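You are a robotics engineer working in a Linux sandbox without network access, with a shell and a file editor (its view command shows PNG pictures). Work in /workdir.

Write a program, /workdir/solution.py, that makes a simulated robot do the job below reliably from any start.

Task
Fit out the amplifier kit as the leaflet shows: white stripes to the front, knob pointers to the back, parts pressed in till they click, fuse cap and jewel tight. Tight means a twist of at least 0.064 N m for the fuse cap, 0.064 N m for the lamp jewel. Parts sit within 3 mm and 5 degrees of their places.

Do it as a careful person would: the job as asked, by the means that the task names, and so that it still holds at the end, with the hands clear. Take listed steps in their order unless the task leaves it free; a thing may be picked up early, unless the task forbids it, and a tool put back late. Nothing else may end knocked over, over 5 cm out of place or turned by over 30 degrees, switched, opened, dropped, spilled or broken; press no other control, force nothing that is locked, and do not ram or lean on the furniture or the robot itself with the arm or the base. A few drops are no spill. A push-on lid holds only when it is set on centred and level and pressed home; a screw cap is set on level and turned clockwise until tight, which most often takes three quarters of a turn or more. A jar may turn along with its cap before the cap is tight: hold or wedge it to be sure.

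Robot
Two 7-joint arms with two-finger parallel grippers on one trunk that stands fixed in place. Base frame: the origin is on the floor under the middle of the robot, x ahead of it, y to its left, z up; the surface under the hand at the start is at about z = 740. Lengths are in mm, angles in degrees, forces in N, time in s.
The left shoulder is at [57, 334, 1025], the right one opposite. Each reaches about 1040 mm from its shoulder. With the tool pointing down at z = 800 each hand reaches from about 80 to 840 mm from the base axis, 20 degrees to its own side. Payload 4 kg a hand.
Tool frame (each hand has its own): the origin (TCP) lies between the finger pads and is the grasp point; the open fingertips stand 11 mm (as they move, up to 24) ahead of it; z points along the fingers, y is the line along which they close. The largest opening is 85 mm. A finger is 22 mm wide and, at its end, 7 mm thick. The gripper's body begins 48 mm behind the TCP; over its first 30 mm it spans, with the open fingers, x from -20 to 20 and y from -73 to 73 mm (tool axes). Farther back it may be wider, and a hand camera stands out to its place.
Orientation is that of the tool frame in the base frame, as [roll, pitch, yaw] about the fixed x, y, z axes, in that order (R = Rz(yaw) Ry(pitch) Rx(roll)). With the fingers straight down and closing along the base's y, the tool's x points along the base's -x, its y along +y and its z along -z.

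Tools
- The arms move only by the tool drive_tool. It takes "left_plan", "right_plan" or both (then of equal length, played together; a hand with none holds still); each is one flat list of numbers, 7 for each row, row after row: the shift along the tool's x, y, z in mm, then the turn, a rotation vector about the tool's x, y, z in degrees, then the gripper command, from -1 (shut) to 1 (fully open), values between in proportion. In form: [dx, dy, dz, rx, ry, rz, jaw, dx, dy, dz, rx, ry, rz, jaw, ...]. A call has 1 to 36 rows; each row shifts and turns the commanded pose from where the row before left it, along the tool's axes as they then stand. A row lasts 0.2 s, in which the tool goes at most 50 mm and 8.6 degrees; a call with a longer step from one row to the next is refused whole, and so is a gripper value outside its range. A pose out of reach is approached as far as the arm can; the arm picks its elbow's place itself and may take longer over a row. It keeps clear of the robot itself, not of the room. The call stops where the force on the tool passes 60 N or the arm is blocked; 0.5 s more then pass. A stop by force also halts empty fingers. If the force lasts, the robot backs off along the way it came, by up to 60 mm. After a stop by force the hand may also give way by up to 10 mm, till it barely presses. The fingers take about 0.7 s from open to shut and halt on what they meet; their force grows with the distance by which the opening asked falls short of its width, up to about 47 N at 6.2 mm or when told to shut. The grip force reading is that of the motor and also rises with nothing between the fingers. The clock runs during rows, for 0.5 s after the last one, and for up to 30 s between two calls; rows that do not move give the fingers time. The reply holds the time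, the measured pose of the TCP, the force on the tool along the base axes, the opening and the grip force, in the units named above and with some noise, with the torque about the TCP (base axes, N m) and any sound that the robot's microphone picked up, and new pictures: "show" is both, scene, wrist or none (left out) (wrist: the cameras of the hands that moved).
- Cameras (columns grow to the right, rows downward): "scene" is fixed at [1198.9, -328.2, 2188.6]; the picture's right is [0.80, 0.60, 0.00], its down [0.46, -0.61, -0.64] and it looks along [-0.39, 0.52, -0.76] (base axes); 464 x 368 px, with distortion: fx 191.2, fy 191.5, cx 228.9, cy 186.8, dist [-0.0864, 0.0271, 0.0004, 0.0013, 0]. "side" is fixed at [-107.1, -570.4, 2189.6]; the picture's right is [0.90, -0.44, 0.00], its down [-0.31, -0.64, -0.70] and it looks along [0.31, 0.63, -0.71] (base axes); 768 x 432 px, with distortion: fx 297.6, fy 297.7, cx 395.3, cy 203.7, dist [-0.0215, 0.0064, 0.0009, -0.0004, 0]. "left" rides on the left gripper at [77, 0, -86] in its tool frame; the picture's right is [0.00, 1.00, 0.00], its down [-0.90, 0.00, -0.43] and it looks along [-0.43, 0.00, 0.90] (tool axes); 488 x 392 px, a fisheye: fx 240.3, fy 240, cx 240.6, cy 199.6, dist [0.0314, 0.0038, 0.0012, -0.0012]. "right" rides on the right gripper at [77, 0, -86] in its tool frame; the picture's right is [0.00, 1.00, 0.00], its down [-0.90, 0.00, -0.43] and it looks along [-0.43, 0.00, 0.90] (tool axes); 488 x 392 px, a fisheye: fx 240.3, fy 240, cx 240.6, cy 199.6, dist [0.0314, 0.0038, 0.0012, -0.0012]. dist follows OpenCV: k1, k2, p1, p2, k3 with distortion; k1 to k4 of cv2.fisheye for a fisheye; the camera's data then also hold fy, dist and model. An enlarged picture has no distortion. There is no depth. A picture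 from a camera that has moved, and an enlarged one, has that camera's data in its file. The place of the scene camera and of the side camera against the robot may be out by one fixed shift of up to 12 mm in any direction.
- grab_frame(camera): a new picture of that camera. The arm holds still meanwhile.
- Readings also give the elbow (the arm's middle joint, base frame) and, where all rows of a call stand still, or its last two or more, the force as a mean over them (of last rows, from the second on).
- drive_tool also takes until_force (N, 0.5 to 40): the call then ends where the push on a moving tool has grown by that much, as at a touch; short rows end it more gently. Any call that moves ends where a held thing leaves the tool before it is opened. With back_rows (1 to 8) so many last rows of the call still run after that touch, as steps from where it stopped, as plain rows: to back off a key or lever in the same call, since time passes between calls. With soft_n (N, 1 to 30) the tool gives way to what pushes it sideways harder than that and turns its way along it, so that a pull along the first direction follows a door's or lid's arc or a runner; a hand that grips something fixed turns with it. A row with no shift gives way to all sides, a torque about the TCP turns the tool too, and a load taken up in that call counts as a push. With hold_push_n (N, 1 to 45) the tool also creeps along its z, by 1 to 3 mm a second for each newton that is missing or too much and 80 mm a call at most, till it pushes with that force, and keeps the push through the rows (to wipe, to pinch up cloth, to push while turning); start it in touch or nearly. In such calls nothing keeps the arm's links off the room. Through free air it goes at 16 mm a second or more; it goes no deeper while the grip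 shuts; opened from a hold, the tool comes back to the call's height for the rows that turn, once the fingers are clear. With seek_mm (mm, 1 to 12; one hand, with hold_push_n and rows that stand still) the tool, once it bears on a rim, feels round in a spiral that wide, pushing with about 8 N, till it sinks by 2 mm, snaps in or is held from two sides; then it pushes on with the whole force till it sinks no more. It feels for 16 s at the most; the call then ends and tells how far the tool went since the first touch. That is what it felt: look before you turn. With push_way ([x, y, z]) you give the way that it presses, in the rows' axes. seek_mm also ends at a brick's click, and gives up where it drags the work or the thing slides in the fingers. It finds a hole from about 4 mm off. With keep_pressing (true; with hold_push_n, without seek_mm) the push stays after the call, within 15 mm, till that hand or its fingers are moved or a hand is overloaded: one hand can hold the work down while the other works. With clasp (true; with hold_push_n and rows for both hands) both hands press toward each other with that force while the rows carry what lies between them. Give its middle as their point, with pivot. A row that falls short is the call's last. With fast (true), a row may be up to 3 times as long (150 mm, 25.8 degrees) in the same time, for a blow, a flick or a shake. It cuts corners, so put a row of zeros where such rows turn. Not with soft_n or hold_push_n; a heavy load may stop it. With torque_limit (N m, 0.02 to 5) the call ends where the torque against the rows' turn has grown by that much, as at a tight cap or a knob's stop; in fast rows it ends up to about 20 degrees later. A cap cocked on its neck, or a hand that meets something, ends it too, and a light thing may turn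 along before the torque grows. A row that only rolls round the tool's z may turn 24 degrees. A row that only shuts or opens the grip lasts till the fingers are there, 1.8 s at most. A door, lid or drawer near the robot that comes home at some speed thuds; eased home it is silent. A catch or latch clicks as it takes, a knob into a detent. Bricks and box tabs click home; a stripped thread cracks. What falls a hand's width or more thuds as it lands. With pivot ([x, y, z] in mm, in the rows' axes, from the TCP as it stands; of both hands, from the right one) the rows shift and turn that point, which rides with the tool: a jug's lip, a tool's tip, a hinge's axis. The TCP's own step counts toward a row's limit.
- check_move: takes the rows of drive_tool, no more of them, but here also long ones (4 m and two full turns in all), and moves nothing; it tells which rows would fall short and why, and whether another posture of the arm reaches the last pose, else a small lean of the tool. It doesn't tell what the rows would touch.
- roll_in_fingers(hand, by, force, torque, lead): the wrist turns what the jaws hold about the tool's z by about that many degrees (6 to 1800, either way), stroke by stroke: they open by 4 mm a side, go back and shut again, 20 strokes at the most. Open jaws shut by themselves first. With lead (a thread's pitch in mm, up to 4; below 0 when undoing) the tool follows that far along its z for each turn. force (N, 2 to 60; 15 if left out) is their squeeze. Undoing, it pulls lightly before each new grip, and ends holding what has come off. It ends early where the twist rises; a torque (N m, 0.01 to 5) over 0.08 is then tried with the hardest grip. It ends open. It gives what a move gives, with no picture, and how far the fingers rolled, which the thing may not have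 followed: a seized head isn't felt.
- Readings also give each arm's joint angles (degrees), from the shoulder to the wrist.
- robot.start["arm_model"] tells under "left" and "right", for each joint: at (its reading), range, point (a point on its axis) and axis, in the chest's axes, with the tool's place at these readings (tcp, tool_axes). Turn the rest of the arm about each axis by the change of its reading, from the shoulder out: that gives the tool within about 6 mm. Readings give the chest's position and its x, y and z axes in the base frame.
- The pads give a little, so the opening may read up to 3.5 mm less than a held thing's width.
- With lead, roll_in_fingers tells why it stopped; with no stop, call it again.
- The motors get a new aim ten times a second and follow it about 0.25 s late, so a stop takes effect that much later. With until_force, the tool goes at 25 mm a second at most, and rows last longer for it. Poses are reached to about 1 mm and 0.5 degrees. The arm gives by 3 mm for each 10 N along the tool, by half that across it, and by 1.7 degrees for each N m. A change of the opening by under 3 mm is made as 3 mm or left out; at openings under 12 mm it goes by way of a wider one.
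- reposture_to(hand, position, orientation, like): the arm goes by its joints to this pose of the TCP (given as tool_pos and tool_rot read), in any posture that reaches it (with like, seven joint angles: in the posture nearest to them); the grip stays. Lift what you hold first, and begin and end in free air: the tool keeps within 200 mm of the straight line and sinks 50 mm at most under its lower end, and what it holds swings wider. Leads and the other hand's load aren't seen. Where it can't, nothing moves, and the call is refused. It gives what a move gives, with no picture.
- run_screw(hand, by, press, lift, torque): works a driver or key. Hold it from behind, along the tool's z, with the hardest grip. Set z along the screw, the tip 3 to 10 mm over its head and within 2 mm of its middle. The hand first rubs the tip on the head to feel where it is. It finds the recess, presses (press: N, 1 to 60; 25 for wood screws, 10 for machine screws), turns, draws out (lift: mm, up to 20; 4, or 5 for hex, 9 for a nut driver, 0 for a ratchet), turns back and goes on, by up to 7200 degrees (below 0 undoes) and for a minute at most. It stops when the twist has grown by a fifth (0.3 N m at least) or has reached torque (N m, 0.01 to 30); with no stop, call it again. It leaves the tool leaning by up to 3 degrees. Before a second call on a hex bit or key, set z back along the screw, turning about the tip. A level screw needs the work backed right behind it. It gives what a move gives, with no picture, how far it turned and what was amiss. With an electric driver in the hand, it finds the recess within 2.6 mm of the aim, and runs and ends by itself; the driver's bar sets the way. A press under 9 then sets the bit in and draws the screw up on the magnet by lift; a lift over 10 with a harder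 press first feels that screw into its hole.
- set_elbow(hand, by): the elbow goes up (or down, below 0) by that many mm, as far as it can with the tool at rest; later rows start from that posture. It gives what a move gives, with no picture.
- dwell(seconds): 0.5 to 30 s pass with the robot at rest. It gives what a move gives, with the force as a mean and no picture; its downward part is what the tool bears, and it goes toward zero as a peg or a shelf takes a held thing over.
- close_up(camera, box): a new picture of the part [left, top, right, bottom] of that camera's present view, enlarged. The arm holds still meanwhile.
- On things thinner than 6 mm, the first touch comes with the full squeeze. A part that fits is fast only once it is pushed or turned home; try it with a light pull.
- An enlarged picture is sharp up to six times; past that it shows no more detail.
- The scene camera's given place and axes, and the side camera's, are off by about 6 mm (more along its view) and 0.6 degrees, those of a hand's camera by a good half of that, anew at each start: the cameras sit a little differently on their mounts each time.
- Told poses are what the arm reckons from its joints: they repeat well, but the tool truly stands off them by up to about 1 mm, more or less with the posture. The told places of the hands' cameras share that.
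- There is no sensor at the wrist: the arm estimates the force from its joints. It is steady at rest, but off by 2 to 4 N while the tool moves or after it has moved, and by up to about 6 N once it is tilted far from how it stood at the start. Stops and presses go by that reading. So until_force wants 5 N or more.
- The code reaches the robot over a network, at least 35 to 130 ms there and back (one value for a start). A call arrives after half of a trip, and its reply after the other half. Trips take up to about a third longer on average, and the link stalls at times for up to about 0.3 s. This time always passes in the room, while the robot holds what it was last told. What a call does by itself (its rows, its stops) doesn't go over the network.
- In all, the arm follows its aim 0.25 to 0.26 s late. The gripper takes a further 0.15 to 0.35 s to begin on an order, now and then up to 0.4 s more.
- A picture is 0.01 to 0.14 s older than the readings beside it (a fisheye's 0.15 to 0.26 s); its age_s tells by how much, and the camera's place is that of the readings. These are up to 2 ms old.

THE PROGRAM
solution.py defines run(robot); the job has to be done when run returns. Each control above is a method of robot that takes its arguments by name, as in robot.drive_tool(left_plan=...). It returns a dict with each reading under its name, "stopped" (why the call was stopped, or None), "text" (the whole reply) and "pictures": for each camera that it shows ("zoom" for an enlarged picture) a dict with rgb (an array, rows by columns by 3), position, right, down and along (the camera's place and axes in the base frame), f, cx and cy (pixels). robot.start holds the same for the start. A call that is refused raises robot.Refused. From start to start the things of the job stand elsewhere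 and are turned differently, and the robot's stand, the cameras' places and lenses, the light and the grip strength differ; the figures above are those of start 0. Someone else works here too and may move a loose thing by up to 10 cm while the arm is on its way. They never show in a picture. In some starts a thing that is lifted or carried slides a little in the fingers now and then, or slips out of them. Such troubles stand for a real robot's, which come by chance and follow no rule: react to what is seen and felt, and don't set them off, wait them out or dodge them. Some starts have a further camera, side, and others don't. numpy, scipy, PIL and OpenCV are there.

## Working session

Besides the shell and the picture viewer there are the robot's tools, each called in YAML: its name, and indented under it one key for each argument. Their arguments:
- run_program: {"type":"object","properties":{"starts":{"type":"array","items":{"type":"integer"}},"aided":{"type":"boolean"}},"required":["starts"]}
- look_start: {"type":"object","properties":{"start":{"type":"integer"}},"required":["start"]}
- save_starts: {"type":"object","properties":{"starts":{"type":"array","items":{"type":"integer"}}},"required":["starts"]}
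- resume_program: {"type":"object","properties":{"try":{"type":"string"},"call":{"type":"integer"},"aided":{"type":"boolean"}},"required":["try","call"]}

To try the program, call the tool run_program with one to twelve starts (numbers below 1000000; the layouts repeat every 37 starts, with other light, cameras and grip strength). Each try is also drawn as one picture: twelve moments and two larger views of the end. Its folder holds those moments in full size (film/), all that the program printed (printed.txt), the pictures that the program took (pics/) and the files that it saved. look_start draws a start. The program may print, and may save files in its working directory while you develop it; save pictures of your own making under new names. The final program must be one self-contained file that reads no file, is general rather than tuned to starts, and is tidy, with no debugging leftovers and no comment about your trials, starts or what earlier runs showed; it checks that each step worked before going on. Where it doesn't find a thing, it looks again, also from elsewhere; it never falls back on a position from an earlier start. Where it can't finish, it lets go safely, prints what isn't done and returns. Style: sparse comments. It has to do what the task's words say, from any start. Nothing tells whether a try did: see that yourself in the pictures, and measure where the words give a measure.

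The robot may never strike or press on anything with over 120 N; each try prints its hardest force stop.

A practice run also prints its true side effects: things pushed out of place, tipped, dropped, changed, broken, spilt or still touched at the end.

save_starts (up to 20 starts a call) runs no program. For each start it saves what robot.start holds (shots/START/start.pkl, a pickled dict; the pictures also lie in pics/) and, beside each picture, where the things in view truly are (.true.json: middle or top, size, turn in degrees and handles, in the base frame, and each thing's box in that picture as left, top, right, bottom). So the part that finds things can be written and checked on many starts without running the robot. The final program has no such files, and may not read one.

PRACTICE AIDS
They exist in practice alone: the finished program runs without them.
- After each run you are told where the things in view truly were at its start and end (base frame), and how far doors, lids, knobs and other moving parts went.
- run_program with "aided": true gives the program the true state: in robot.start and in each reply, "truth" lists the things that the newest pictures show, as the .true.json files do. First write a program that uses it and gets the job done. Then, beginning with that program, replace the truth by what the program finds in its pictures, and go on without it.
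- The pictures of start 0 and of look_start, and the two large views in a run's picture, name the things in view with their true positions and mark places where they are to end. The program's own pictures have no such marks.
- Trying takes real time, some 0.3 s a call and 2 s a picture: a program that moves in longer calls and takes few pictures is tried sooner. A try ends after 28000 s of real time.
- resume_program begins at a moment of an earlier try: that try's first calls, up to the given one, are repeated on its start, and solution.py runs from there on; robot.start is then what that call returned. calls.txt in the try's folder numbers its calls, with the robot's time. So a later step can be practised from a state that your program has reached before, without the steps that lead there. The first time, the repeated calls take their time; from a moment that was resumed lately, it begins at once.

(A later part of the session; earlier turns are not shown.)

```bash
cd /workdir; cat src/g_job.py
```

```text
# ---------------------------------------------------------------- the job

class Job(Station):
    def __init__(self, robot):
        super().__init__(robot)
        self.astray = {}            # where parts that have gone were last seen, by name
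        self.source = None          # the held part as it was before it was taken

    def fit(self, place):
        """Brings a part to that place, makes it fast and checks its mark; tells whether that worked."""
        troubles, troubled, twists = 0, False, 0
        for _ in range(30):
            try:
                if troubled:
                    self.recover()
                troubled, target = False, self.bench.target(place)
                part = next((part for part in self.bench.parts if part.home == place), None)
                if not part:
                    self.fetch(target)
                elif not part.score or part.kind.keyed and part.mark is None:
                    self.inspect(part)
                elif part.fast and abs(self.turn_wanted(part)) < (2.5 if twists < 3 else 4.5):
                    return True
                elif troubles > 6 or twists > 5:
                    break
                elif part.name in SCREWED:
                    self.screw(part)
                else:
                    twists += part.fast
                    self.fasten(part)
            except (Trouble, self.robot.Refused) as trouble:
                print(f'{place[0]}: {trouble}')
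                troubles, troubled = troubles + 1, True
                if troubles > 7:
                    break
        self.let_go()
        return False

    def turn_wanted(self, part):
        return wrap(self.bench.chassis.yaw - 90 - bearing(part.mark)) if part.kind.keyed else 0

    def inspect(self, part):
        """Looks at a part whose pose is in doubt or whose mark is not known."""
        if part.score:
            self.find_mark(part)
            if part.mark is None:
                self.doubt(part, 'its mark is not to be seen')
            return
        seen = self.examine(part)
        self.bench.parts.remove(part)
        self.bench.admit([seen], 0.62 if np.linalg.norm(seen.middle - part.middle) < 4 else 0.85)
        if seen not in self.bench.parts:
            self.astray[part.name] = part.middle

    def doubt(self, part, why, *failures):
        part.score, part.failures = 0, part.failures + failures
        raise Trouble(why)

    def fetch(self, target):
        """Does the next thing that brings a loose part nearer to the target."""
        bench, name = self.bench, target.name
        loose = [part for part in bench.parts if part.name == name and not part.home]
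        unsure = [part for part in bench.parts if not part.score and not part.home]
        unsure += [part for part in loose if part.upright and part.kind.keyed and part.mark is None]
        if unsure:
            return self.inspect(unsure[0])
        if self.astray:
            return self.look_for(*self.astray.popitem())
        if not loose:
            self.look_for(name, (bench.block if target.kind.plug else bench.tray).origin)
            if not any(part.name == name and not part.home for part in bench.parts):
                raise Trouble('none is to be seen')
            return None
        leg = cheapest(plan_leg(bench, part, target) for part in loose if part.upright)
        for part in sorted(loose, key=lambda part: not in_the_open(bench, part)):
            if leg.cost > 8 * REGRIP and not part.upright:
                leg = cheapest([leg, plan_leg(bench, part, target)])
        for part in loose:
            if leg.cost > 10 * REGRIP:
                leg = cheapest([leg, replace(room := plan_room(bench, part), cost=room.cost + 8 * REGRIP)])
        if not leg.part:
            self.doubt(loose[0], 'no grip reaches it')
        return self.drag(leg) if leg.dragged else self.carry(leg)

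    def hover(self, hand, p, R):
        """Goes to just above the pose, clear of everything."""
        self.go(hand, p + UP * headroom(hand.shape, p[None], R[None], self.bench.obstacles(), 16), R)

    def reach_for(self, hand, part, hold, spin):
        """Brings the open fingers down round the part, after a last look at it."""
        def pose():
            return tuple(x[0, 0] for x in tool_poses(part, hold[None], [spin]))
        hand.opening = part.kind.width + PLAY
        try:
            self.hover(hand, *pose())
        except Trouble as trouble:
            self.doubt(part, str(trouble), pose())
        fit = fitted(part, [hand.look(part.middle, part.kind.length + 40)], (1.2, 0.6, 0.3, 0.15))
        if fit.score > 0.5 and np.linalg.norm(fit.middle - part.middle) < (2 if part.home else 5):
            part.foot, part.axis = fit.foot, fit.axis
        elif not part.home:
            self.doubt(part, 'it is not where it was', pose())
        p, R = pose()
        entry = p - R[:, 2] * (0 if part.upright else hold[1] + 6)
        hand.settle(np.r_[entry[:2], hand.p[2]], R)
        stopped = hand.drive(hand.rows([(entry, R), (p, R)]), 2, until_force=8)
        if stopped and np.linalg.norm(hand.p - p) < 12:
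            hand.move(p, R, 3, until_force=8)
        if np.linalg.norm(hand.p - p) > 1.5:
            self.doubt(part, 'the fingers met something on the way down', pose())

    def take(self, hand, part, hold, spin):
        self.reach_for(hand, part, hold, spin)
        held = part.moved(-hand.p @ hand.R, hand.R.T)
        hand.grip(0)
        if not hand.closed_on(part):
            self.doubt(part, f'the fingers closed to {hand.width} mm', (hand.p, hand.R))
        hand.held = replace(held, foot=held.foot * (1, 0, 1), axis=unit(held.axis * (1, 0, 1)))
        self.bench.parts.remove(part)
        self.source = part

    def release(self, hand, part):
        """Leaves the part where it is."""
        self.bench.parts.append(part)
        hand.held = None
        hand.grip(max(hand.width, part.kind.width) + PLAY)
        hand.rise(self.bench.obstacles())

    def carry(self, leg):
        hand = self.hands[leg.hand]
        self.take(hand, leg.part, leg.hold, leg.spin)
        self.source.failures += ((hand.p, hand.R),)
        self.put(hand, leg.goal)

    def drag(self, leg):
        """Slides a lying part a little way, between fingers that only just close on it."""
        hand, part, shift = self.hands[leg.hand], leg.part, leg.goal.foot - leg.part.foot
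        self.reach_for(hand, part, leg.hold, leg.spin)
        hand.grip(part.kind.width - 2.5)
        start = hand.p
        hand.move(start + shift + 0.5 * UP, stride=5, until_force=12)
        self.bench.parts.remove(part)
        self.release(hand, replace(part, foot=part.foot + (hand.p - start) * (1, 1, 0), score=0,
                                   failures=part.failures + ((start, hand.R),)))

    def check_hold(self, hand):
        """Follows the held part's mark, where the camera sees it, in case it has turned in the fingers."""
        part = hand.carried
        if not hand.closed_on(part):
            raise Trouble('it slipped out of the fingers')
        if part.kind.keyed and part.upright and self.source.upright:
            mark = clear_mark(part, [hand.look(part.middle, part.kind.length + 40)], 28)
            if mark is not None and mark @ part.mark > 0.9:
                hand.held.mark = mark @ hand.R

    def aim(self, hand, goal):
        """The goal, corrected by where this hand's camera sees, and saw, the sockets and dials round it."""
        fresh = self.note_misses(hand, hand.look(goal.foot, 240))
        if not hand.misses:
            return goal
        points, misses = np.array(hand.misses).transpose(1, 0, 2)
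        weights = 0.8 ** np.arange(len(points))[::-1] / (1 + (np.linalg.norm(points - goal.foot, axis=1) / 60) ** 2)
        weights[:len(points) - fresh] *= 0.3
        return replace(goal, foot=goal.foot + weights @ misses / weights.sum())

    def put(self, hand, goal):
        """Carries the held part to the goal, sets it in, and presses it home if that is its place."""
        self.hover(hand, *hand.pose_for(goal))
        height, self.clicked = hand.p[2], False
        for spiral in (3, 6, 10):
            self.check_hold(hand)
            aimed = self.aim(hand, goal) if goal.home else goal
            p, R = hand.pose_for(aimed)
            hand.settle(np.r_[p[:2], height], R)
            if self.set_in(hand, aimed, min(spiral, goal.kind.radius)):
                break
            hand.settle(np.r_[hand.p[:2], height], R, 10)
        else:
            raise Trouble('it does not go in')
        if goal.home and goal.name not in SCREWED + ('fuse',):
            self.check_hold(hand)
            self.press(hand, goal)
        else:
            in_hole = goal.upright and (goal.kind.plug or goal.name == 'fuse')
            self.release(hand, replace(goal, mark=None, fast=bool(goal.home) and goal.name == 'fuse',
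                                       score=float(in_hole or bool(goal.home))))

    def set_in(self, hand, goal, spiral):
        """Lets the held part down into its place, feeling round if it catches; tells whether it got there."""
        def gap():
            return hand.carried.foot[2] - goal.foot[2]
        p, R = hand.pose_for(goal)
        if goal.home:
            depth = goal.kind.rim - goal.kind.seat
        else:
            depth = SPIGOT * (goal.upright and (goal.name == 'fuse' or goal.foot[2] < self.bench.level(goal.foot) - 6))
        hand.touch_down(p + (depth + 5) * UP, R, 45)
        hand.touch_down(p - 15 * UP, R, 2.5)
        if not hand.closed_on(goal):
            raise Trouble('it slipped out of the fingers')
        if gap() > depth + SLIDE + 6:
            return False
        if depth and not (gap() < 0.6 * depth and goal.name != 'fuse' or hand.is_caught()):
            first = gap()
            hand.push(10, seek_mm=spiral)
            hand.push(4)
            if not (first - gap() > 0.6 * depth and goal.name != 'fuse' or hand.is_caught()):
                return False
        hand.held.foot = hand.held.foot + (1 - gap()) * UP @ hand.R
        return True

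    def press(self, hand, goal):
        """Turns the held part, which stands in its place, till its mark is true, and presses it till it clicks."""
        part = hand.carried
        if abs(self.turn_wanted(part)) > 1:
            R = rot(UP, self.turn_wanted(part))
            hand.move(part.foot + R @ (hand.p - part.foot), R @ hand.R)
        for force in (25, 35, 45, 45):
            if not self.clicked:
                hand.push(force)
        if not self.clicked:
            hand.drive([np.r_[-2.5 * UP @ hand.R, 0, 0, 0]] * 3, 2)
        hand.push(5)
        if not self.clicked:
            raise Trouble('it does not click')
        goal = replace(goal, mark=None, score=1)
        self.release(hand, goal)
        goal.fast = self.clicked

    def fasten(self, part):
        """Takes hold of a part that stands in its place, to turn it true and press it home."""
        if part.name == 'fuse':
            part.fast = True
            return
        index, hold, spin, _ = plan_strokes(self.bench, part, [20])
        self.take(self.hands[index], part, hold, spin - 10)
        self.clicked = part.fast
        self.press(self.hands[index], self.bench.target(part.home))

    def screw(self, part):
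        """Turns the part clockwise, stroke by stroke, till the fingers slip on it."""
        index, hold, spin, sweep = plan_strokes(self.bench, part, (20, 30, 45, 60, 90, 120))
        hand = self.hands[index]
        self.reach_for(hand, part, hold, spin)
        poses = list(zip(*(x[0] for x in tool_poses(part, hold[None], np.linspace(spin, spin - sweep, 7)))))

        def twist(poses, readings):
            total, step = 0, 6 // readings
            for k in range(0, 6, step):
                hand.pass_through(poses[k + 1:k + step + 1] if hold[0] else [poses[k + step]], 0, poses[k])
                lever = np.cross(hand.p - part.foot, hand.reading('wrist_force')) / 1000
                total += (hand.reading('wrist_torque') + lever)[2]
            return total / readings
        tight = 0
        for stroke in range(int(1800 / sweep)):
            hand.grip(0)
            if not hand.closed_on(part):
                self.doubt(part, f'the fingers closed to {hand.width} mm')
            readings = 6 if tight else 2
            torque = twist(poses, readings)
            hand.grip(part.kind.width + PLAY)
            torque -= twist(poses[::-1], readings)
            self.log('stroke', part.name, stroke * sweep, sweep, hold[0], readings, round(torque, 2))
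            tight = tight + 1 if torque > 0.15 else 0
            if tight == 2:
                part.fast = True
                return
        self.doubt(part, 'it does not come tight')

    def let_go(self):
        """Puts back what a hand still holds, or else sets it down on the mat, and draws the open hands up."""
        for hand in self.hands:
            with suppress(Trouble, self.robot.Refused):
                if hand.opening == 0:
                    hand.drive([], 4)
                if hand.held and hand.closed_on(hand.held) and not self.source.home:
                    self.put(hand, self.source)
                    self.bench.parts[-1].mark = None
            with suppress(Trouble, self.robot.Refused):
                if hand.held and hand.closed_on(hand.held) and not self.source.home:
                    spot = free_spots(self.bench, None, np.r_[430, 300 * hand.side, TABLE], 1)[0]
                    self.hover(hand, hand.p + spot - hand.carried.middle, hand.R)
            with suppress(Trouble, self.robot.Refused):
                if hand.held and hand.closed_on(hand.held):
                    hand.touch_down(hand.p - 250 * UP, hand.R, 45)
                    self.release(hand, replace(hand.carried, mark=None, score=0, fast=False))
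                elif hand.held:
                    self.astray[hand.held.name] = hand.carried.middle
                if hand.opening == 0:
                    hand.held = None
                    hand.grip(hand.width + PLAY)
                hand.rise(self.bench.obstacles())

    def recover(self):
        held = any(hand.held for hand in self.hands)
        self.let_go()
        if held and not self.astray:
            self.check_chassis()

    def log(self, *args):
        pass


def run(robot):
    job, done = Job(robot), []
    try:
        job.survey()
        for name, x, y in PLACES:
            if (name not in COVERS or (COVERS[name], x, y) in done) and job.fit((name, x, y)):
                done.append((name, x, y))
    except (Trouble, robot.Refused) as trouble:
        print(trouble)
    finally:
        job.let_go()
        for hand in job.hands:
            with suppress(Trouble, robot.Refused):
                job.park(hand)
    for name, x, y in PLACES:
        if (name, x, y) not in done:
            print(f'Not done: the {name} at {x}, {y} mm on the chassis')
```

```bash
cd /workdir; cat src/f_eyes.py src/d_arm.py
```

```text
# ---------------------------------------------------------------- looking round

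class Station:
    """The robot at its bench, and what it has seen there."""

    def __init__(self, robot):
        self.robot, self.reply = robot, robot.start
        self.clicked = False        # a snap was heard, and no pop since
        self.hands, self.bench = [Hand(self, 0), Hand(self, 1)], Bench()
        self.dice = np.random.default_rng(0)

    def note(self, reply):
        self.reply, heard = reply, str(reply.get('heard'))
        if 'snap' in heard or 'pop' in heard:
            self.clicked = heard.rfind('snap') > heard.rfind('pop')

    def go(self, hand, p, R):
        self.park(self.hands[1 - hand.index])
        unseen = [(0, 0, 0, 2000, 2000, 0, 828)] * int(np.linalg.norm((p - hand.p)[:2]) > 60)
        hand.travel(p, R, self.bench.obstacles() + unseen)

    def park(self, hand):
        p = np.array([380., 460. * hand.side, 1010.])
        if np.linalg.norm(hand.p - p) > 20:
            hand.travel(p, attitude(90. * hand.side, np.zeros(3)), self.bench.obstacles())

    def face(self, point, azimuth, slant, distance, hands=None, yaw=None, part=None):
        """Brings a camera to where it sees the point from about that side, slant and distance; returns its hand."""
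        n, obstacles, best = 1500, self.bench.obstacles(), (np.inf,)
        for spread in (1, 2.5, 4):
            miss = self.dice.normal(size=(n, 6)) * spread
            away = rot(UP, azimuth + 11 * miss[:, 0]) @ rot(ACROSS, slant + 6 * miss[:, 1]) @ UP
            eye = point + away * distance * np.exp(0.12 * miss[:, 2:3])
            turn = self.dice.uniform(0, 360, n) if yaw is None else yaw + 15 * miss[:, 3]
            R = attitude(turn, np.c_[12 * miss[:, 4:], np.zeros(n)])
            p = eye - R @ CAMERA
            aside = self.hands[0].pixel(((point - p)[:, None] @ R)[:, 0]) - (240, 135)
            cost = (miss[:, :3] ** 2).sum(1) + 0.3 * (miss[:, 3:] ** 2).sum(1) + ((aside / (60, 45)) ** 2).sum(1)
            keep = np.argsort(cost)[:400]
            p, R, away, cost = p[keep], R[keep], away[keep], cost[keep]
            if part:
                sight = (point + away[:, None] * np.arange(part.kind.radius, 150, 6)[:, None]).reshape(-1, 3)
                hidden = crowding(np.zeros((1, 4)), sight, np.eye(3), self.bench.obstacles(part), 0.5, 14)
                cost += np.minimum(hidden.reshape(len(p), -1).max(1), 30) / 2
            for hand in hands or self.hands:
                total = (cost + 0.5 * strain(hand.side, p, R) + crowding(hand.shape, p, R, obstacles, 15, 30)
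                         + np.linalg.norm(p - hand.p, axis=1) / 200 + np.linalg.norm(R - hand.R, axis=(1, 2)))
                k = total.argmin()
                best = min(best, (total[k], hand, p[k], R[k]), key=lambda option: option[0])
            if best[0] < 15 * spread:
                break
        if not np.isfinite(best[0]):
            raise Trouble('no camera gets a view of the place')
        self.go(*best[1:])
        return best[1]

    def sweep(self):
        """Wide pictures of the whole table."""
        views = []
        for hand in self.hands:
            views += [self.face(np.array([x, y * hand.side, TABLE]), 180, slant, 350, [hand]).look_wide() for x, y, slant
                      in ((470, 500, 3), (700, 500, 18), (700, 290, 18), (470, 290, 3), (470, 80, 3), (700, 80, 18))]
            hand.camera.balance(views[-6:])
        return views

    def find_kit(self):
        """Wide pictures, with the chassis, the block and the tray that they show."""
        for _ in range(3):
            views = self.sweep()
            score, block, tray = find_boards(views)
            fits = [adjust(views, frame, 10) for _, frame in find_frames('chassis', views, 320, 360)[:4]]
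            chassis, count = max(fits, key=lambda fit: fit[1])
            if count >= 4 and score > 0.45:
                return views, chassis, block, tray
        raise Trouble('the kit is not to be seen')

    def survey(self):
        """Finds the chassis, the boards and the parts, and learns how the cameras are mounted."""
        bench = self.bench
        wide, bench.chassis, bench.block, bench.tray = self.find_kit()
        bench.mark_back()
        bench.parts = [Part('rectifier', hole, UP) for frame in (bench.block, bench.tray) for hole in holes_of(frame)]
        sockets, near = {}, {}
        for hand in self.hands[::-1]:
            sockets[hand] = self.study_chassis(hand)
            name = max(('block', 'tray'), key=lambda name: getattr(bench, name).origin[1] * hand.side)
            middle = getattr(bench, name).at(0, 0, 770)
            near[name] = [self.face(middle, side, 22, 270, [hand]).look(middle, 270) for side in (140, 220)]
        for reach in (8, 3):
            bench.chassis, _ = adjust(sum(sockets.values(), wide), bench.chassis, reach, [h.camera for h in self.hands])
        for view in near['block'] + near['tray']:
            view.correct()
        for hand, views in sockets.items():
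            for view in views:
                self.note_misses(hand, view)

        bench.block, bench.tray = (refit(name, near[name], getattr(bench, name))[1] for name in ('block', 'tray'))
        bench.parts = []
        bench.find_stand(near['tray'])
        bench.admit([part for name in KINDS if KINDS[name].plug for part in bench.in_holes(name, near['block'])]
                    + bench.in_holes('fuse', near['tray']), 0.62)
        bench.admit([part for name in bench.missing() if not KINDS[name].plug
                     for part in bench.guesses(name, near['tray'], bench.tray.origin, 96, False, 6)], 0.72)
        for part in bench.parts:
            if part.kind.keyed:
                part.mark = clear_mark(part, near['block' if part.kind.plug else 'tray'], 45)
        self.search(wide + near['block'] + near['tray'])

    def study_chassis(self, hand):
        """Pictures of the sockets with the hand turned three ways, which shows how its camera is mounted."""
        near = min((self.bench.chassis.at(x, 0, SOCKET_TOP) for x in (-60, 0, 60)),
                   key=lambda point: np.linalg.norm(point - SHOULDER * (1, hand.side, 1)))
        return [self.face(near, 180 if k == 0 else yaw, slant, distance, [hand], yaw).look(near, 220)
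                for k, (yaw, slant, distance) in enumerate(((150 * hand.side, 20, 260), (60 * hand.side, 8, 190),
                                                            (-70 * hand.side, 8, 190)))]

    def note_misses(self, hand, view):
        seen = sightings(view, self.bench.chassis, 4)
        hand.misses += [(point, point - self.bench.chassis.at(*mark)) for mark, point in seen]
        return len(seen)

    def check_chassis(self):
        """Sees whether the chassis still stands where it did, and follows it if not."""
        was = self.bench.chassis
        points = [was.at(x, -60, DECK) for x in (-50, 50)]
        chassis, count = adjust([self.face(point, was.yaw - 90, 12, 280).look(point, 260) for point in points], was, 14)
        if count < 3:
            self.check_kit()
        elif self.bench.follow('chassis', chassis, 2.5):
            for hand in self.hands:
                hand.misses = []

    def check_kit(self):
        """Wide pictures; follows the chassis and the boards if these show them elsewhere."""
        views, *frames = self.find_kit()
        for name, frame in zip(('chassis', 'block', 'tray'), frames):
            self.bench.follow(name, frame, 6)
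        return views

    def search(self, views, middle=np.array([600., 0., 0.]), half=(288, 608)):
        """Takes a close look at whatever in the pictures resembles a missing part; returns all that it made of them."""
        bench, tried, found = self.bench, [], []
        for guess in bench.candidates(bench.missing(), views, middle, half, 5):
            known = any(map(guess.overlaps, bench.parts + [other for other in tried if other.name == guess.name]))
            if guess.name in bench.missing() and guess.score > 0.33 and not known and len(tried) < 12:
                tried.append(guess)
                with suppress(Trouble):
                    found.append(self.examine(guess))
                    bench.admit(found[-1:], 0.85)
        bench.mark_back()
        return found

    def examine(self, guess):
        """The part's pose and score from two close pictures."""
        middle, sides = guess.middle, (140, 220)
        if abs(guess.axis[2]) < 0.9:
            sides = sorted(bearing(guess.axis) + np.array([25, 155, 205, 335]), key=lambda side: heading(side)[0])[:2]
        views = [self.face(middle, side, 32, 230, part=guess).look(middle, guess.kind.length + 60) for side in sides]
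        part = self.bench.settled(guess, views)
        if part.name in COVERS and part.score > 0.6:
            return self.right_way_round(part, views)
        if part.upright and part.kind.keyed:
            part.mark = clear_mark(part, views, 25)
        return part

    def right_way_round(self, part, views):
        """The shield has a hole in its top and the cap in its lower end: turns the part's pose to agree."""
        def facing(pair):
            return unit(pair[1].eye - pair[0].top) @ pair[0].axis
        ends = sorted((part, reversed_part(part)), key=lambda end: end.axis[0])
        for end in ends:
            if max(map(facing, product(ends, views))) < 0.4:
                views = views + [self.face(end.top, bearing(end.axis), 48, 200, part=part).look(end.top, 90)]
        end, view = max(product(ends, views), key=facing)
        return end if has_hole(end, view) == (part.name == 'shield') else reversed_part(end)

    def look_for(self, name, near):
        """Searches round the point for a part that has gone, then the whole table."""
        near = np.r_[np.clip(near[:2], (300, -600), (780, 600)), TABLE]
        found = self.search([self.face(near, side, 15, 310).look(near, 380) for side in (120, 240)], near, 144)
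        if name in self.bench.missing():
            found += self.search(self.check_kit())
        self.bench.admit([part for part in found if part.name == name], 0.62)

    def find_mark(self, part):
        """Looks at an upright part from one side after another till its mark shows squarely."""
        first = self.bench.chassis.yaw - 90 if part.home else 180
        point, slant = (part.foot + 20 * UP, 38) if part.kind.plug else (part.top, 22)
        seen = []
        for turn in (0, 70, -70, 140, -140):
            side = bearing(seen[0][1]) if seen else first + turn
            view = self.face(point, side, slant, 210, part=part).look(part.middle, part.kind.length + 30)
            if fitted(part, [view], (1.2, 0.6, 0.3)).score > 0.45:
                seen = sorted(seen + marks_seen(part, [view]), key=lambda reading: reading[0])
            if seen and (seen[0][0] < 20 or len(seen) == 3):
                break
        part.mark = seen[0][1] if seen else None


# ---------------------------------------------------------------- the arms

SHOULDER, UPPER_ARM, FOREARM, WRIST, REACH = np.array([60., 332., 1025.]), 420.8, 314.4, 309.5, 728.
JOINT_LIMITS = np.array([175, 126, 175, 145, 175, 117, 175])
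SLIDE = 18.    # how far a held part may have slid along the fingers
CAMERA, ACROSS, DOWN = np.array([77., 0., -86.]), np.array([0., 1., 0.]), np.diag([1., -1., -1.])


def attitude(yaw, lean):
    """The tool pointing down with its camera toward `yaw`, then leant by a level rotation vector."""
    return Rotation.from_rotvec(lean, degrees=True).as_matrix() @ rot(UP, yaw) @ DOWN


def yaw_and_lean(R):
    lean = unit(np.cross(-UP, R[:, 2])) * np.degrees(np.arccos(np.clip(-R[2, 2], -1, 1)))
    return bearing(rot(lean, -1) @ R[:, 0]), lean


def joints(side, p, R, swivel=30.):
    """Joint angles for tool poses, and how far the wrist is from the shoulder."""
    mirror = np.array([1., side, 1.])
    R = R * mirror[:, None] * mirror
    to_wrist = p * mirror - WRIST * R[:, :, 2] - SHOULDER
    far = np.linalg.norm(to_wrist, axis=1)
    u, length = unit(to_wrist), np.clip(far, 120, 734)[:, None]
    v = unit(UP - u * u[:, 2:])
    k = (UPPER_ARM ** 2 - FOREARM ** 2 + length ** 2) / (2 * length)
    elbow = k * u + np.sqrt(UPPER_ARM ** 2 - k ** 2) * (heading(swivel)[0] * v + heading(swivel)[1] * np.cross(v, u))
    q, frame = [], np.eye(3)
    for link in (unit(elbow), unit(length * u - elbow), R[:, :, 2]):
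        local = (link[:, None] @ frame)[:, 0]
        q += [bearing(local), np.degrees(np.arccos(np.clip(local[:, 2], -1, 1)))]
        frame = frame @ rot(UP, q[-2]) @ rot(ACROSS, q[-1])
    return np.stack([-q[0], *q[1:], bearing((-R[:, None, :, 0] @ frame)[:, 0])], 1), far


def penalty(x, least, enough):
    return np.where(x < least, np.inf, ramp(x, enough, least) ** 2)


def strain(side, p, R):
    """The cost of holding tool poses: infinite out of reach, small well within it."""
    q, far = joints(side, p, R)
    room = (JOINT_LIMITS - abs(q)).min(1)
    return (8 * penalty(REACH - far, 0, 30) + 15 * penalty(room, 6, 25) + 15 * penalty(far, 300, 400)
            + 15 * penalty(q[:, 5], 12, 30))


def within_reach(side, p, R):
    """The poses, drawn level toward the shoulder where they are too far from it."""
    to_wrist = p - WRIST * R[:, :, 2] - SHOULDER * (1, side, 1)
    spare = np.sqrt(np.maximum(REACH ** 2 - to_wrist[:, 2] ** 2, 1)) - np.hypot(*to_wrist.T[:2])
    return p + np.minimum(spare, 0)[:, None] * unit(to_wrist * (1, 1, 0))


def fingertip(width):
    return np.interp(width, (0, 20, 40, 60, 85), (24, 24.2, 22.9, 19, 11))


def hand_shape(width, play=0.):
    """The gripper, opened by `play` beyond that width, as balls (x, y, z, radius) in the tool frame."""
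    h, tip = (width + play) / 2, fingertip(width)
    finger = np.vstack([
        grid(np.linspace(-11, 11, 5), (h, h + 7), [tip], [0]), grid((-11, 11), (h, h + 7), tip - np.r_[6, 13, 24], [0]),
        grid((-7, 0, 7), [h + 13], tip - np.r_[7, 20, 33], [0]), grid((-7, 7), (h + 10, h + 23), [tip - 46], [7.5]),
        grid((-12, 12), [h / 2 + 6], [-42], [7]), grid((-7, 7), [h / 2 + 40], [-45], [8]),
        grid((-8, 8), (12, 34, 56), [-68], [13]), [(-40, 9, -92, 14), (58, 25, -150, 28)]])
    body = np.vstack([grid([0], [0], np.arange(-125, -350, -45), [48]), [(86, 0, -98, 21), (55, 0, -105, 20)]])
    return np.vstack([finger, finger * (1, -1, 1, 1), body])


def distances(balls, p, R, obstacles, margin):
    """For each obstacle near the balls at those poses: their distances beside it and above it, and their radii."""
    x, y, z = (p[:, :, None] + R @ balls[:, :3].T).astype(np.float32).transpose(1, 0, 2)
    size = balls[:, 3].astype(np.float32)
    low, bounds = (z - size).min(0), np.array([(x - size).min(), (y - size).min(), (x + size).max(), (y + size).max()])
    for cx, cy, yaw, hx, hy, radius, top in np.asarray(obstacles, np.float32):
        near, reach = low < top + margin, np.hypot(hx, hy) + radius + margin
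        if near.any() and bounds[0] - reach < cx < bounds[2] + reach and bounds[1] - reach < cy < bounds[3] + reach:
            c, s, _ = heading(yaw)
            u, v = x[:, near] - cx, y[:, near] - cy
            beside = np.hypot(np.maximum(abs(c * u + s * v) - hx, 0), np.maximum(abs(c * v - s * u) - hy, 0)) - radius
            yield np.maximum(beside, 0), z[:, near] - top, size[near]


def crowding(balls, p, R, obstacles, least=1., enough=9.):
    """The cost of coming straight down to the poses: infinite where something is in the way."""
    cost = np.zeros(len(p))
    for beside, above, size in distances(balls, p, R, obstacles, enough):
        cost += penalty((np.hypot(beside, np.maximum(above, 0)) - size).min(1), least, enough) ** 2
    return 30 * cost


def headroom(balls, p, R, obstacles, margin):
    """How far the poses have to rise to pass over everything."""
    return max([0.] + [np.where(beside - size < margin, margin + size - above, 0).max()
                       for beside, above, size in distances(balls, p, R, obstacles, margin)])


class Trouble(Exception):
    """A step did not go as planned."""


class Hand:
    def __init__(self, job, index):
        self.job, self.robot, self.index = job, job.robot, index
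        self.name, self.side = (('left', 1), ('right', -1))[index]
        self.lens, self.camera = self.robot.start['pictures'][self.name], Camera()
        self.opening = float(self.reading('grip_width'))
        self.held = None            # the part between the fingers, in the tool frame
        self.misses = []            # (point, how far from it this hand's camera saw the landmark there)

    def reading(self, key):
        return np.array(self.job.reply[f'{self.name}_{key}'], float)

    @property
    def p(self):
        return self.reading('tool_pos')

    @property
    def R(self):
        return Rotation.from_euler('xyz', self.reading('tool_rot'), degrees=True).as_matrix()

    @property
    def width(self):
        return float(self.reading('grip_width'))

    @property
    def shape(self):
        balls = hand_shape(max(self.width, self.opening))
        if self.held:
            radius, length = self.held.kind.radius, self.held.kind.length
            centres = self.held.foot + np.linspace(0.6 * radius, length - 0.6 * radius, 8)[:, None] * self.held.axis
            centres = np.vstack([centres, centres[::7] + (0, 0, SLIDE)])
            balls = np.vstack([balls, np.c_[centres, np.full(10, radius)]])
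        return balls

    @property
    def carried(self):
        return self.held.moved(self.p, self.R)

    def closed_on(self, part):
        return 2 * min(wall[1] for wall in part.kind.walls) - 3.5 < self.width < 2 * part.kind.radius + 2.5

    def pose_for(self, goal):
        """The tool pose that brings the held part there."""
        R = goal.frame @ self.held.frame.T
        return goal.foot - R @ self.held.foot, R

    def rows(self, poses, stride=45., swing=8., start=None):
        """Rows that lead from the start, or the present pose, through the poses."""
        (p, R), rows = start or (self.p, self.R), []
        for p1, R1 in poses:
            turn = Rotation.from_matrix(R.T @ R1).as_rotvec(degrees=True)
            roll = np.linalg.norm(np.r_[p1 - p, turn[:2]]) < 1e-6
            n = int(max(np.linalg.norm(p1 - p) / stride, np.linalg.norm(turn) / (23 if roll else swing))) + 1
            rows += [np.r_[(p1 - p) / n @ R @ rot(turn, i / n), turn / n] for i in range(n)]
            p, R = p1, R1
        return rows

    def plan(self, rows):
        jaw = np.clip(self.opening / 42.5 - 1, -1, 1)
        return {f'{self.name}_plan': [round(float(x), 5) for row in rows for x in (*row, jaw)]}

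    def drive(self, rows, still=0, **options):
        """Plays the rows; tells why they were cut short, if they were."""
        rows = list(rows) + [np.zeros(6)] * still
        for i in range(0, len(rows), 36):
            self.job.note(self.robot.drive_tool(**self.plan(rows[i:i + 36]), **options))
            if self.job.reply['stopped']:
                break
        return self.job.reply['stopped']

    def move(self, p, R=None, stride=45., still=2, **options):
        return self.drive(self.rows([(p, self.R if R is None else R)], stride), still, **options)

    def settle(self, p, R, stride=45.):
        for _ in range(3):
            if self.move(p, R, stride):
                raise Trouble(f"the {self.name} hand was stopped: {self.job.reply['stopped']}")
            if np.linalg.norm(self.p - p) < 0.3 and np.linalg.norm(self.R - R) < 0.008:
                return
        if np.linalg.norm(self.p - p) > 1.5 or np.linalg.norm(self.R - R) > 0.04:
            raise Trouble(f'the {self.name} hand falls short of its pose')

    def grip(self, opening):
        self.opening = opening
        self.drive([], 2)

    def push(self, force, **options):
        """Presses straight down with that force; the push stays till a lighter one eases it."""
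        self.drive([], 8, hold_push_n=force, push_way=(-UP @ self.R).tolist(), **options)

    def touch_down(self, p, R, stride):
        return self.move(p, R, stride, 0, until_force=8)

    def is_caught(self):
        """Whether the held part is hemmed in from both sides."""
        across, ends = self.R[:, 1], []
        for step in (4, -8, 4):
            self.drive([np.r_[step * ACROSS, 0, 0, 0]], 2)
            ends.append(self.p @ across)
        return ends[0] - ends[1] < 5

    def rise(self, obstacles):
        """Draws slowly straight up till the hand and its load are clear of everything."""
        for _ in range(3):
            p, R = self.p[None], self.R[None]
            lift = headroom(self.shape, p, R, obstacles, 16)
            line = within_reach(self.side, np.linspace(p[0], p[0] + lift * UP, int(lift / 15) + 2), R)
            if lift > 4:
                self.pass_through([(point, R[0]) for point in line[1:]])

    def route(self, p, R, obstacles, margin):
        """The better of the two ways round to a pose, as level waypoints above everything."""
        (yaw0, lean0), (yaw1, lean1), routes = yaw_and_lean(self.R), yaw_and_lean(R), []
        short = wrap(yaw1 - yaw0)
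        for turn in (short, short - np.copysign(360, short)):
            n = int(max(np.linalg.norm(p - self.p) / 44, np.hypot(turn, np.linalg.norm(lean1 - lean0)) / 7.8)) + 2
            t = np.linspace(0, 1, n)[:, None]
            ps, Rs = self.p + t * (p - self.p), attitude(yaw0 + t[:, 0] * turn, lean0 + t * (lean1 - lean0))
            ps[:, 2] = max(p[2], self.p[2])
            for _ in range(2):
                ps[:, 2] += headroom(self.shape, within_reach(self.side, ps, Rs), Rs, obstacles, margin)
            ps = within_reach(self.side, ps, Rs)
            q, _ = joints(self.side, ps, Rs)
            routes.append((1e3 * (abs(np.diff(q[:, 6])).max() > 180) + n + ps[0, 2] / 20, ps, Rs))
        return min(routes, key=lambda route: route[0])[1:]

    def travel(self, p, R, obstacles):
        """Up, across and straight down to the pose."""
        self.rise(obstacles)
        ps, Rs = self.route(p, R, obstacles, 22)
        up, down = (np.linspace(a, (*a[:2], ps[0, 2]), int((ps[0, 2] - a[2]) / 45) + 2) for a in (self.p, p))
        up, down = ([(a, b) for a in within_reach(self.side, line, b[None])[1:]]
                    for line, b in ((up, self.R), (down[::-1], R)))
        poses = up + list(zip(ps, Rs)) + down[:-1] + [(p, R)]
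        poses.insert(len(up) + len(ps), (ps[-1], R))
        if not self.can_follow(poses):
            self.pass_through(up)
            ps, _ = self.route(p, R, obstacles, 75)
            self.pass_through([(ps[0], self.R)])
            self.reposture(ps[-1], R)
            poses = [(ps[-1], R)] + down[:-1] + [(p, R)]
        self.pass_through(poses)
        if np.linalg.norm(self.p - p) > 0.5 or np.linalg.norm(self.R - R) > 0.012:
            self.settle(p, R)

    def can_follow(self, poses):
        rows = self.rows(poses[::-len(poses) // 30][::-1], 4000, 180)
        return 'fall short' not in self.robot.check_move(**self.plan(rows))['text']

    def pass_through(self, poses, still=2, start=None):
        if self.drive(self.rows(poses, 49, 8.5, start), still):
            raise Trouble(f"the {self.name} hand was stopped: {self.job.reply['stopped']}")

    def reposture(self, p, R):
        like = joints(self.side, p[None], R[None])[0][0]
        try:
            self.job.note(self.robot.reposture_to(
                hand=self.name, position=p.tolist(), like=like.tolist(),
                orientation=Rotation.from_matrix(R).as_euler('xyz', degrees=True).tolist()))
        except self.robot.Refused as refusal:
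            raise Trouble(f'the {self.name} arm cannot get there: {refusal}')

    def pixel(self, points):
        """Where points of the tool frame lie in the hand camera's fisheye picture."""
        c = (points - CAMERA) @ np.array([[0, 1, 0], [-0.903, 0, -0.429], [-0.429, 0, 0.903]]).T
        angle = np.arctan2(np.hypot(c[..., 0], c[..., 1]), c[..., 2])[..., None]
        radius = self.lens['f'] * angle * (1 + self.lens['dist'][0] * angle ** 2)
        return (self.lens['cx'], self.lens['cy']) + radius * unit(c[..., :2])

    def shoot(self, box):
        rows, columns = self.lens['rgb'].shape[:2]
        box = np.clip(box, 0, (columns - 1, rows - 1) * 2).astype(int).tolist()
        return View(self.robot.close_up(camera=self.name, box=box)['pictures']['zoom'], self.camera)

    def look(self, point, size):
        """An enlarged picture of the space `size` mm across round the point."""
        local = (point - self.p) @ self.R
        half = np.clip(self.lens['f'] * np.arctan(size / 2 / np.linalg.norm(local - CAMERA)), 40, 160)
        middle = np.clip(self.pixel(local), half, np.array(self.lens['rgb'].shape[1::-1]) - 1 - half)
        return self.shoot(np.r_[middle - half, middle + half])

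    def look_wide(self):
        """An enlarged picture of all that the fingers leave free."""
        u, v = self.pixel(np.array([0, 0, fingertip(self.width) + 12]))
        return self.shoot((u - v / 2 - 10, 0, u + v / 2 + 10, v + 20))
```

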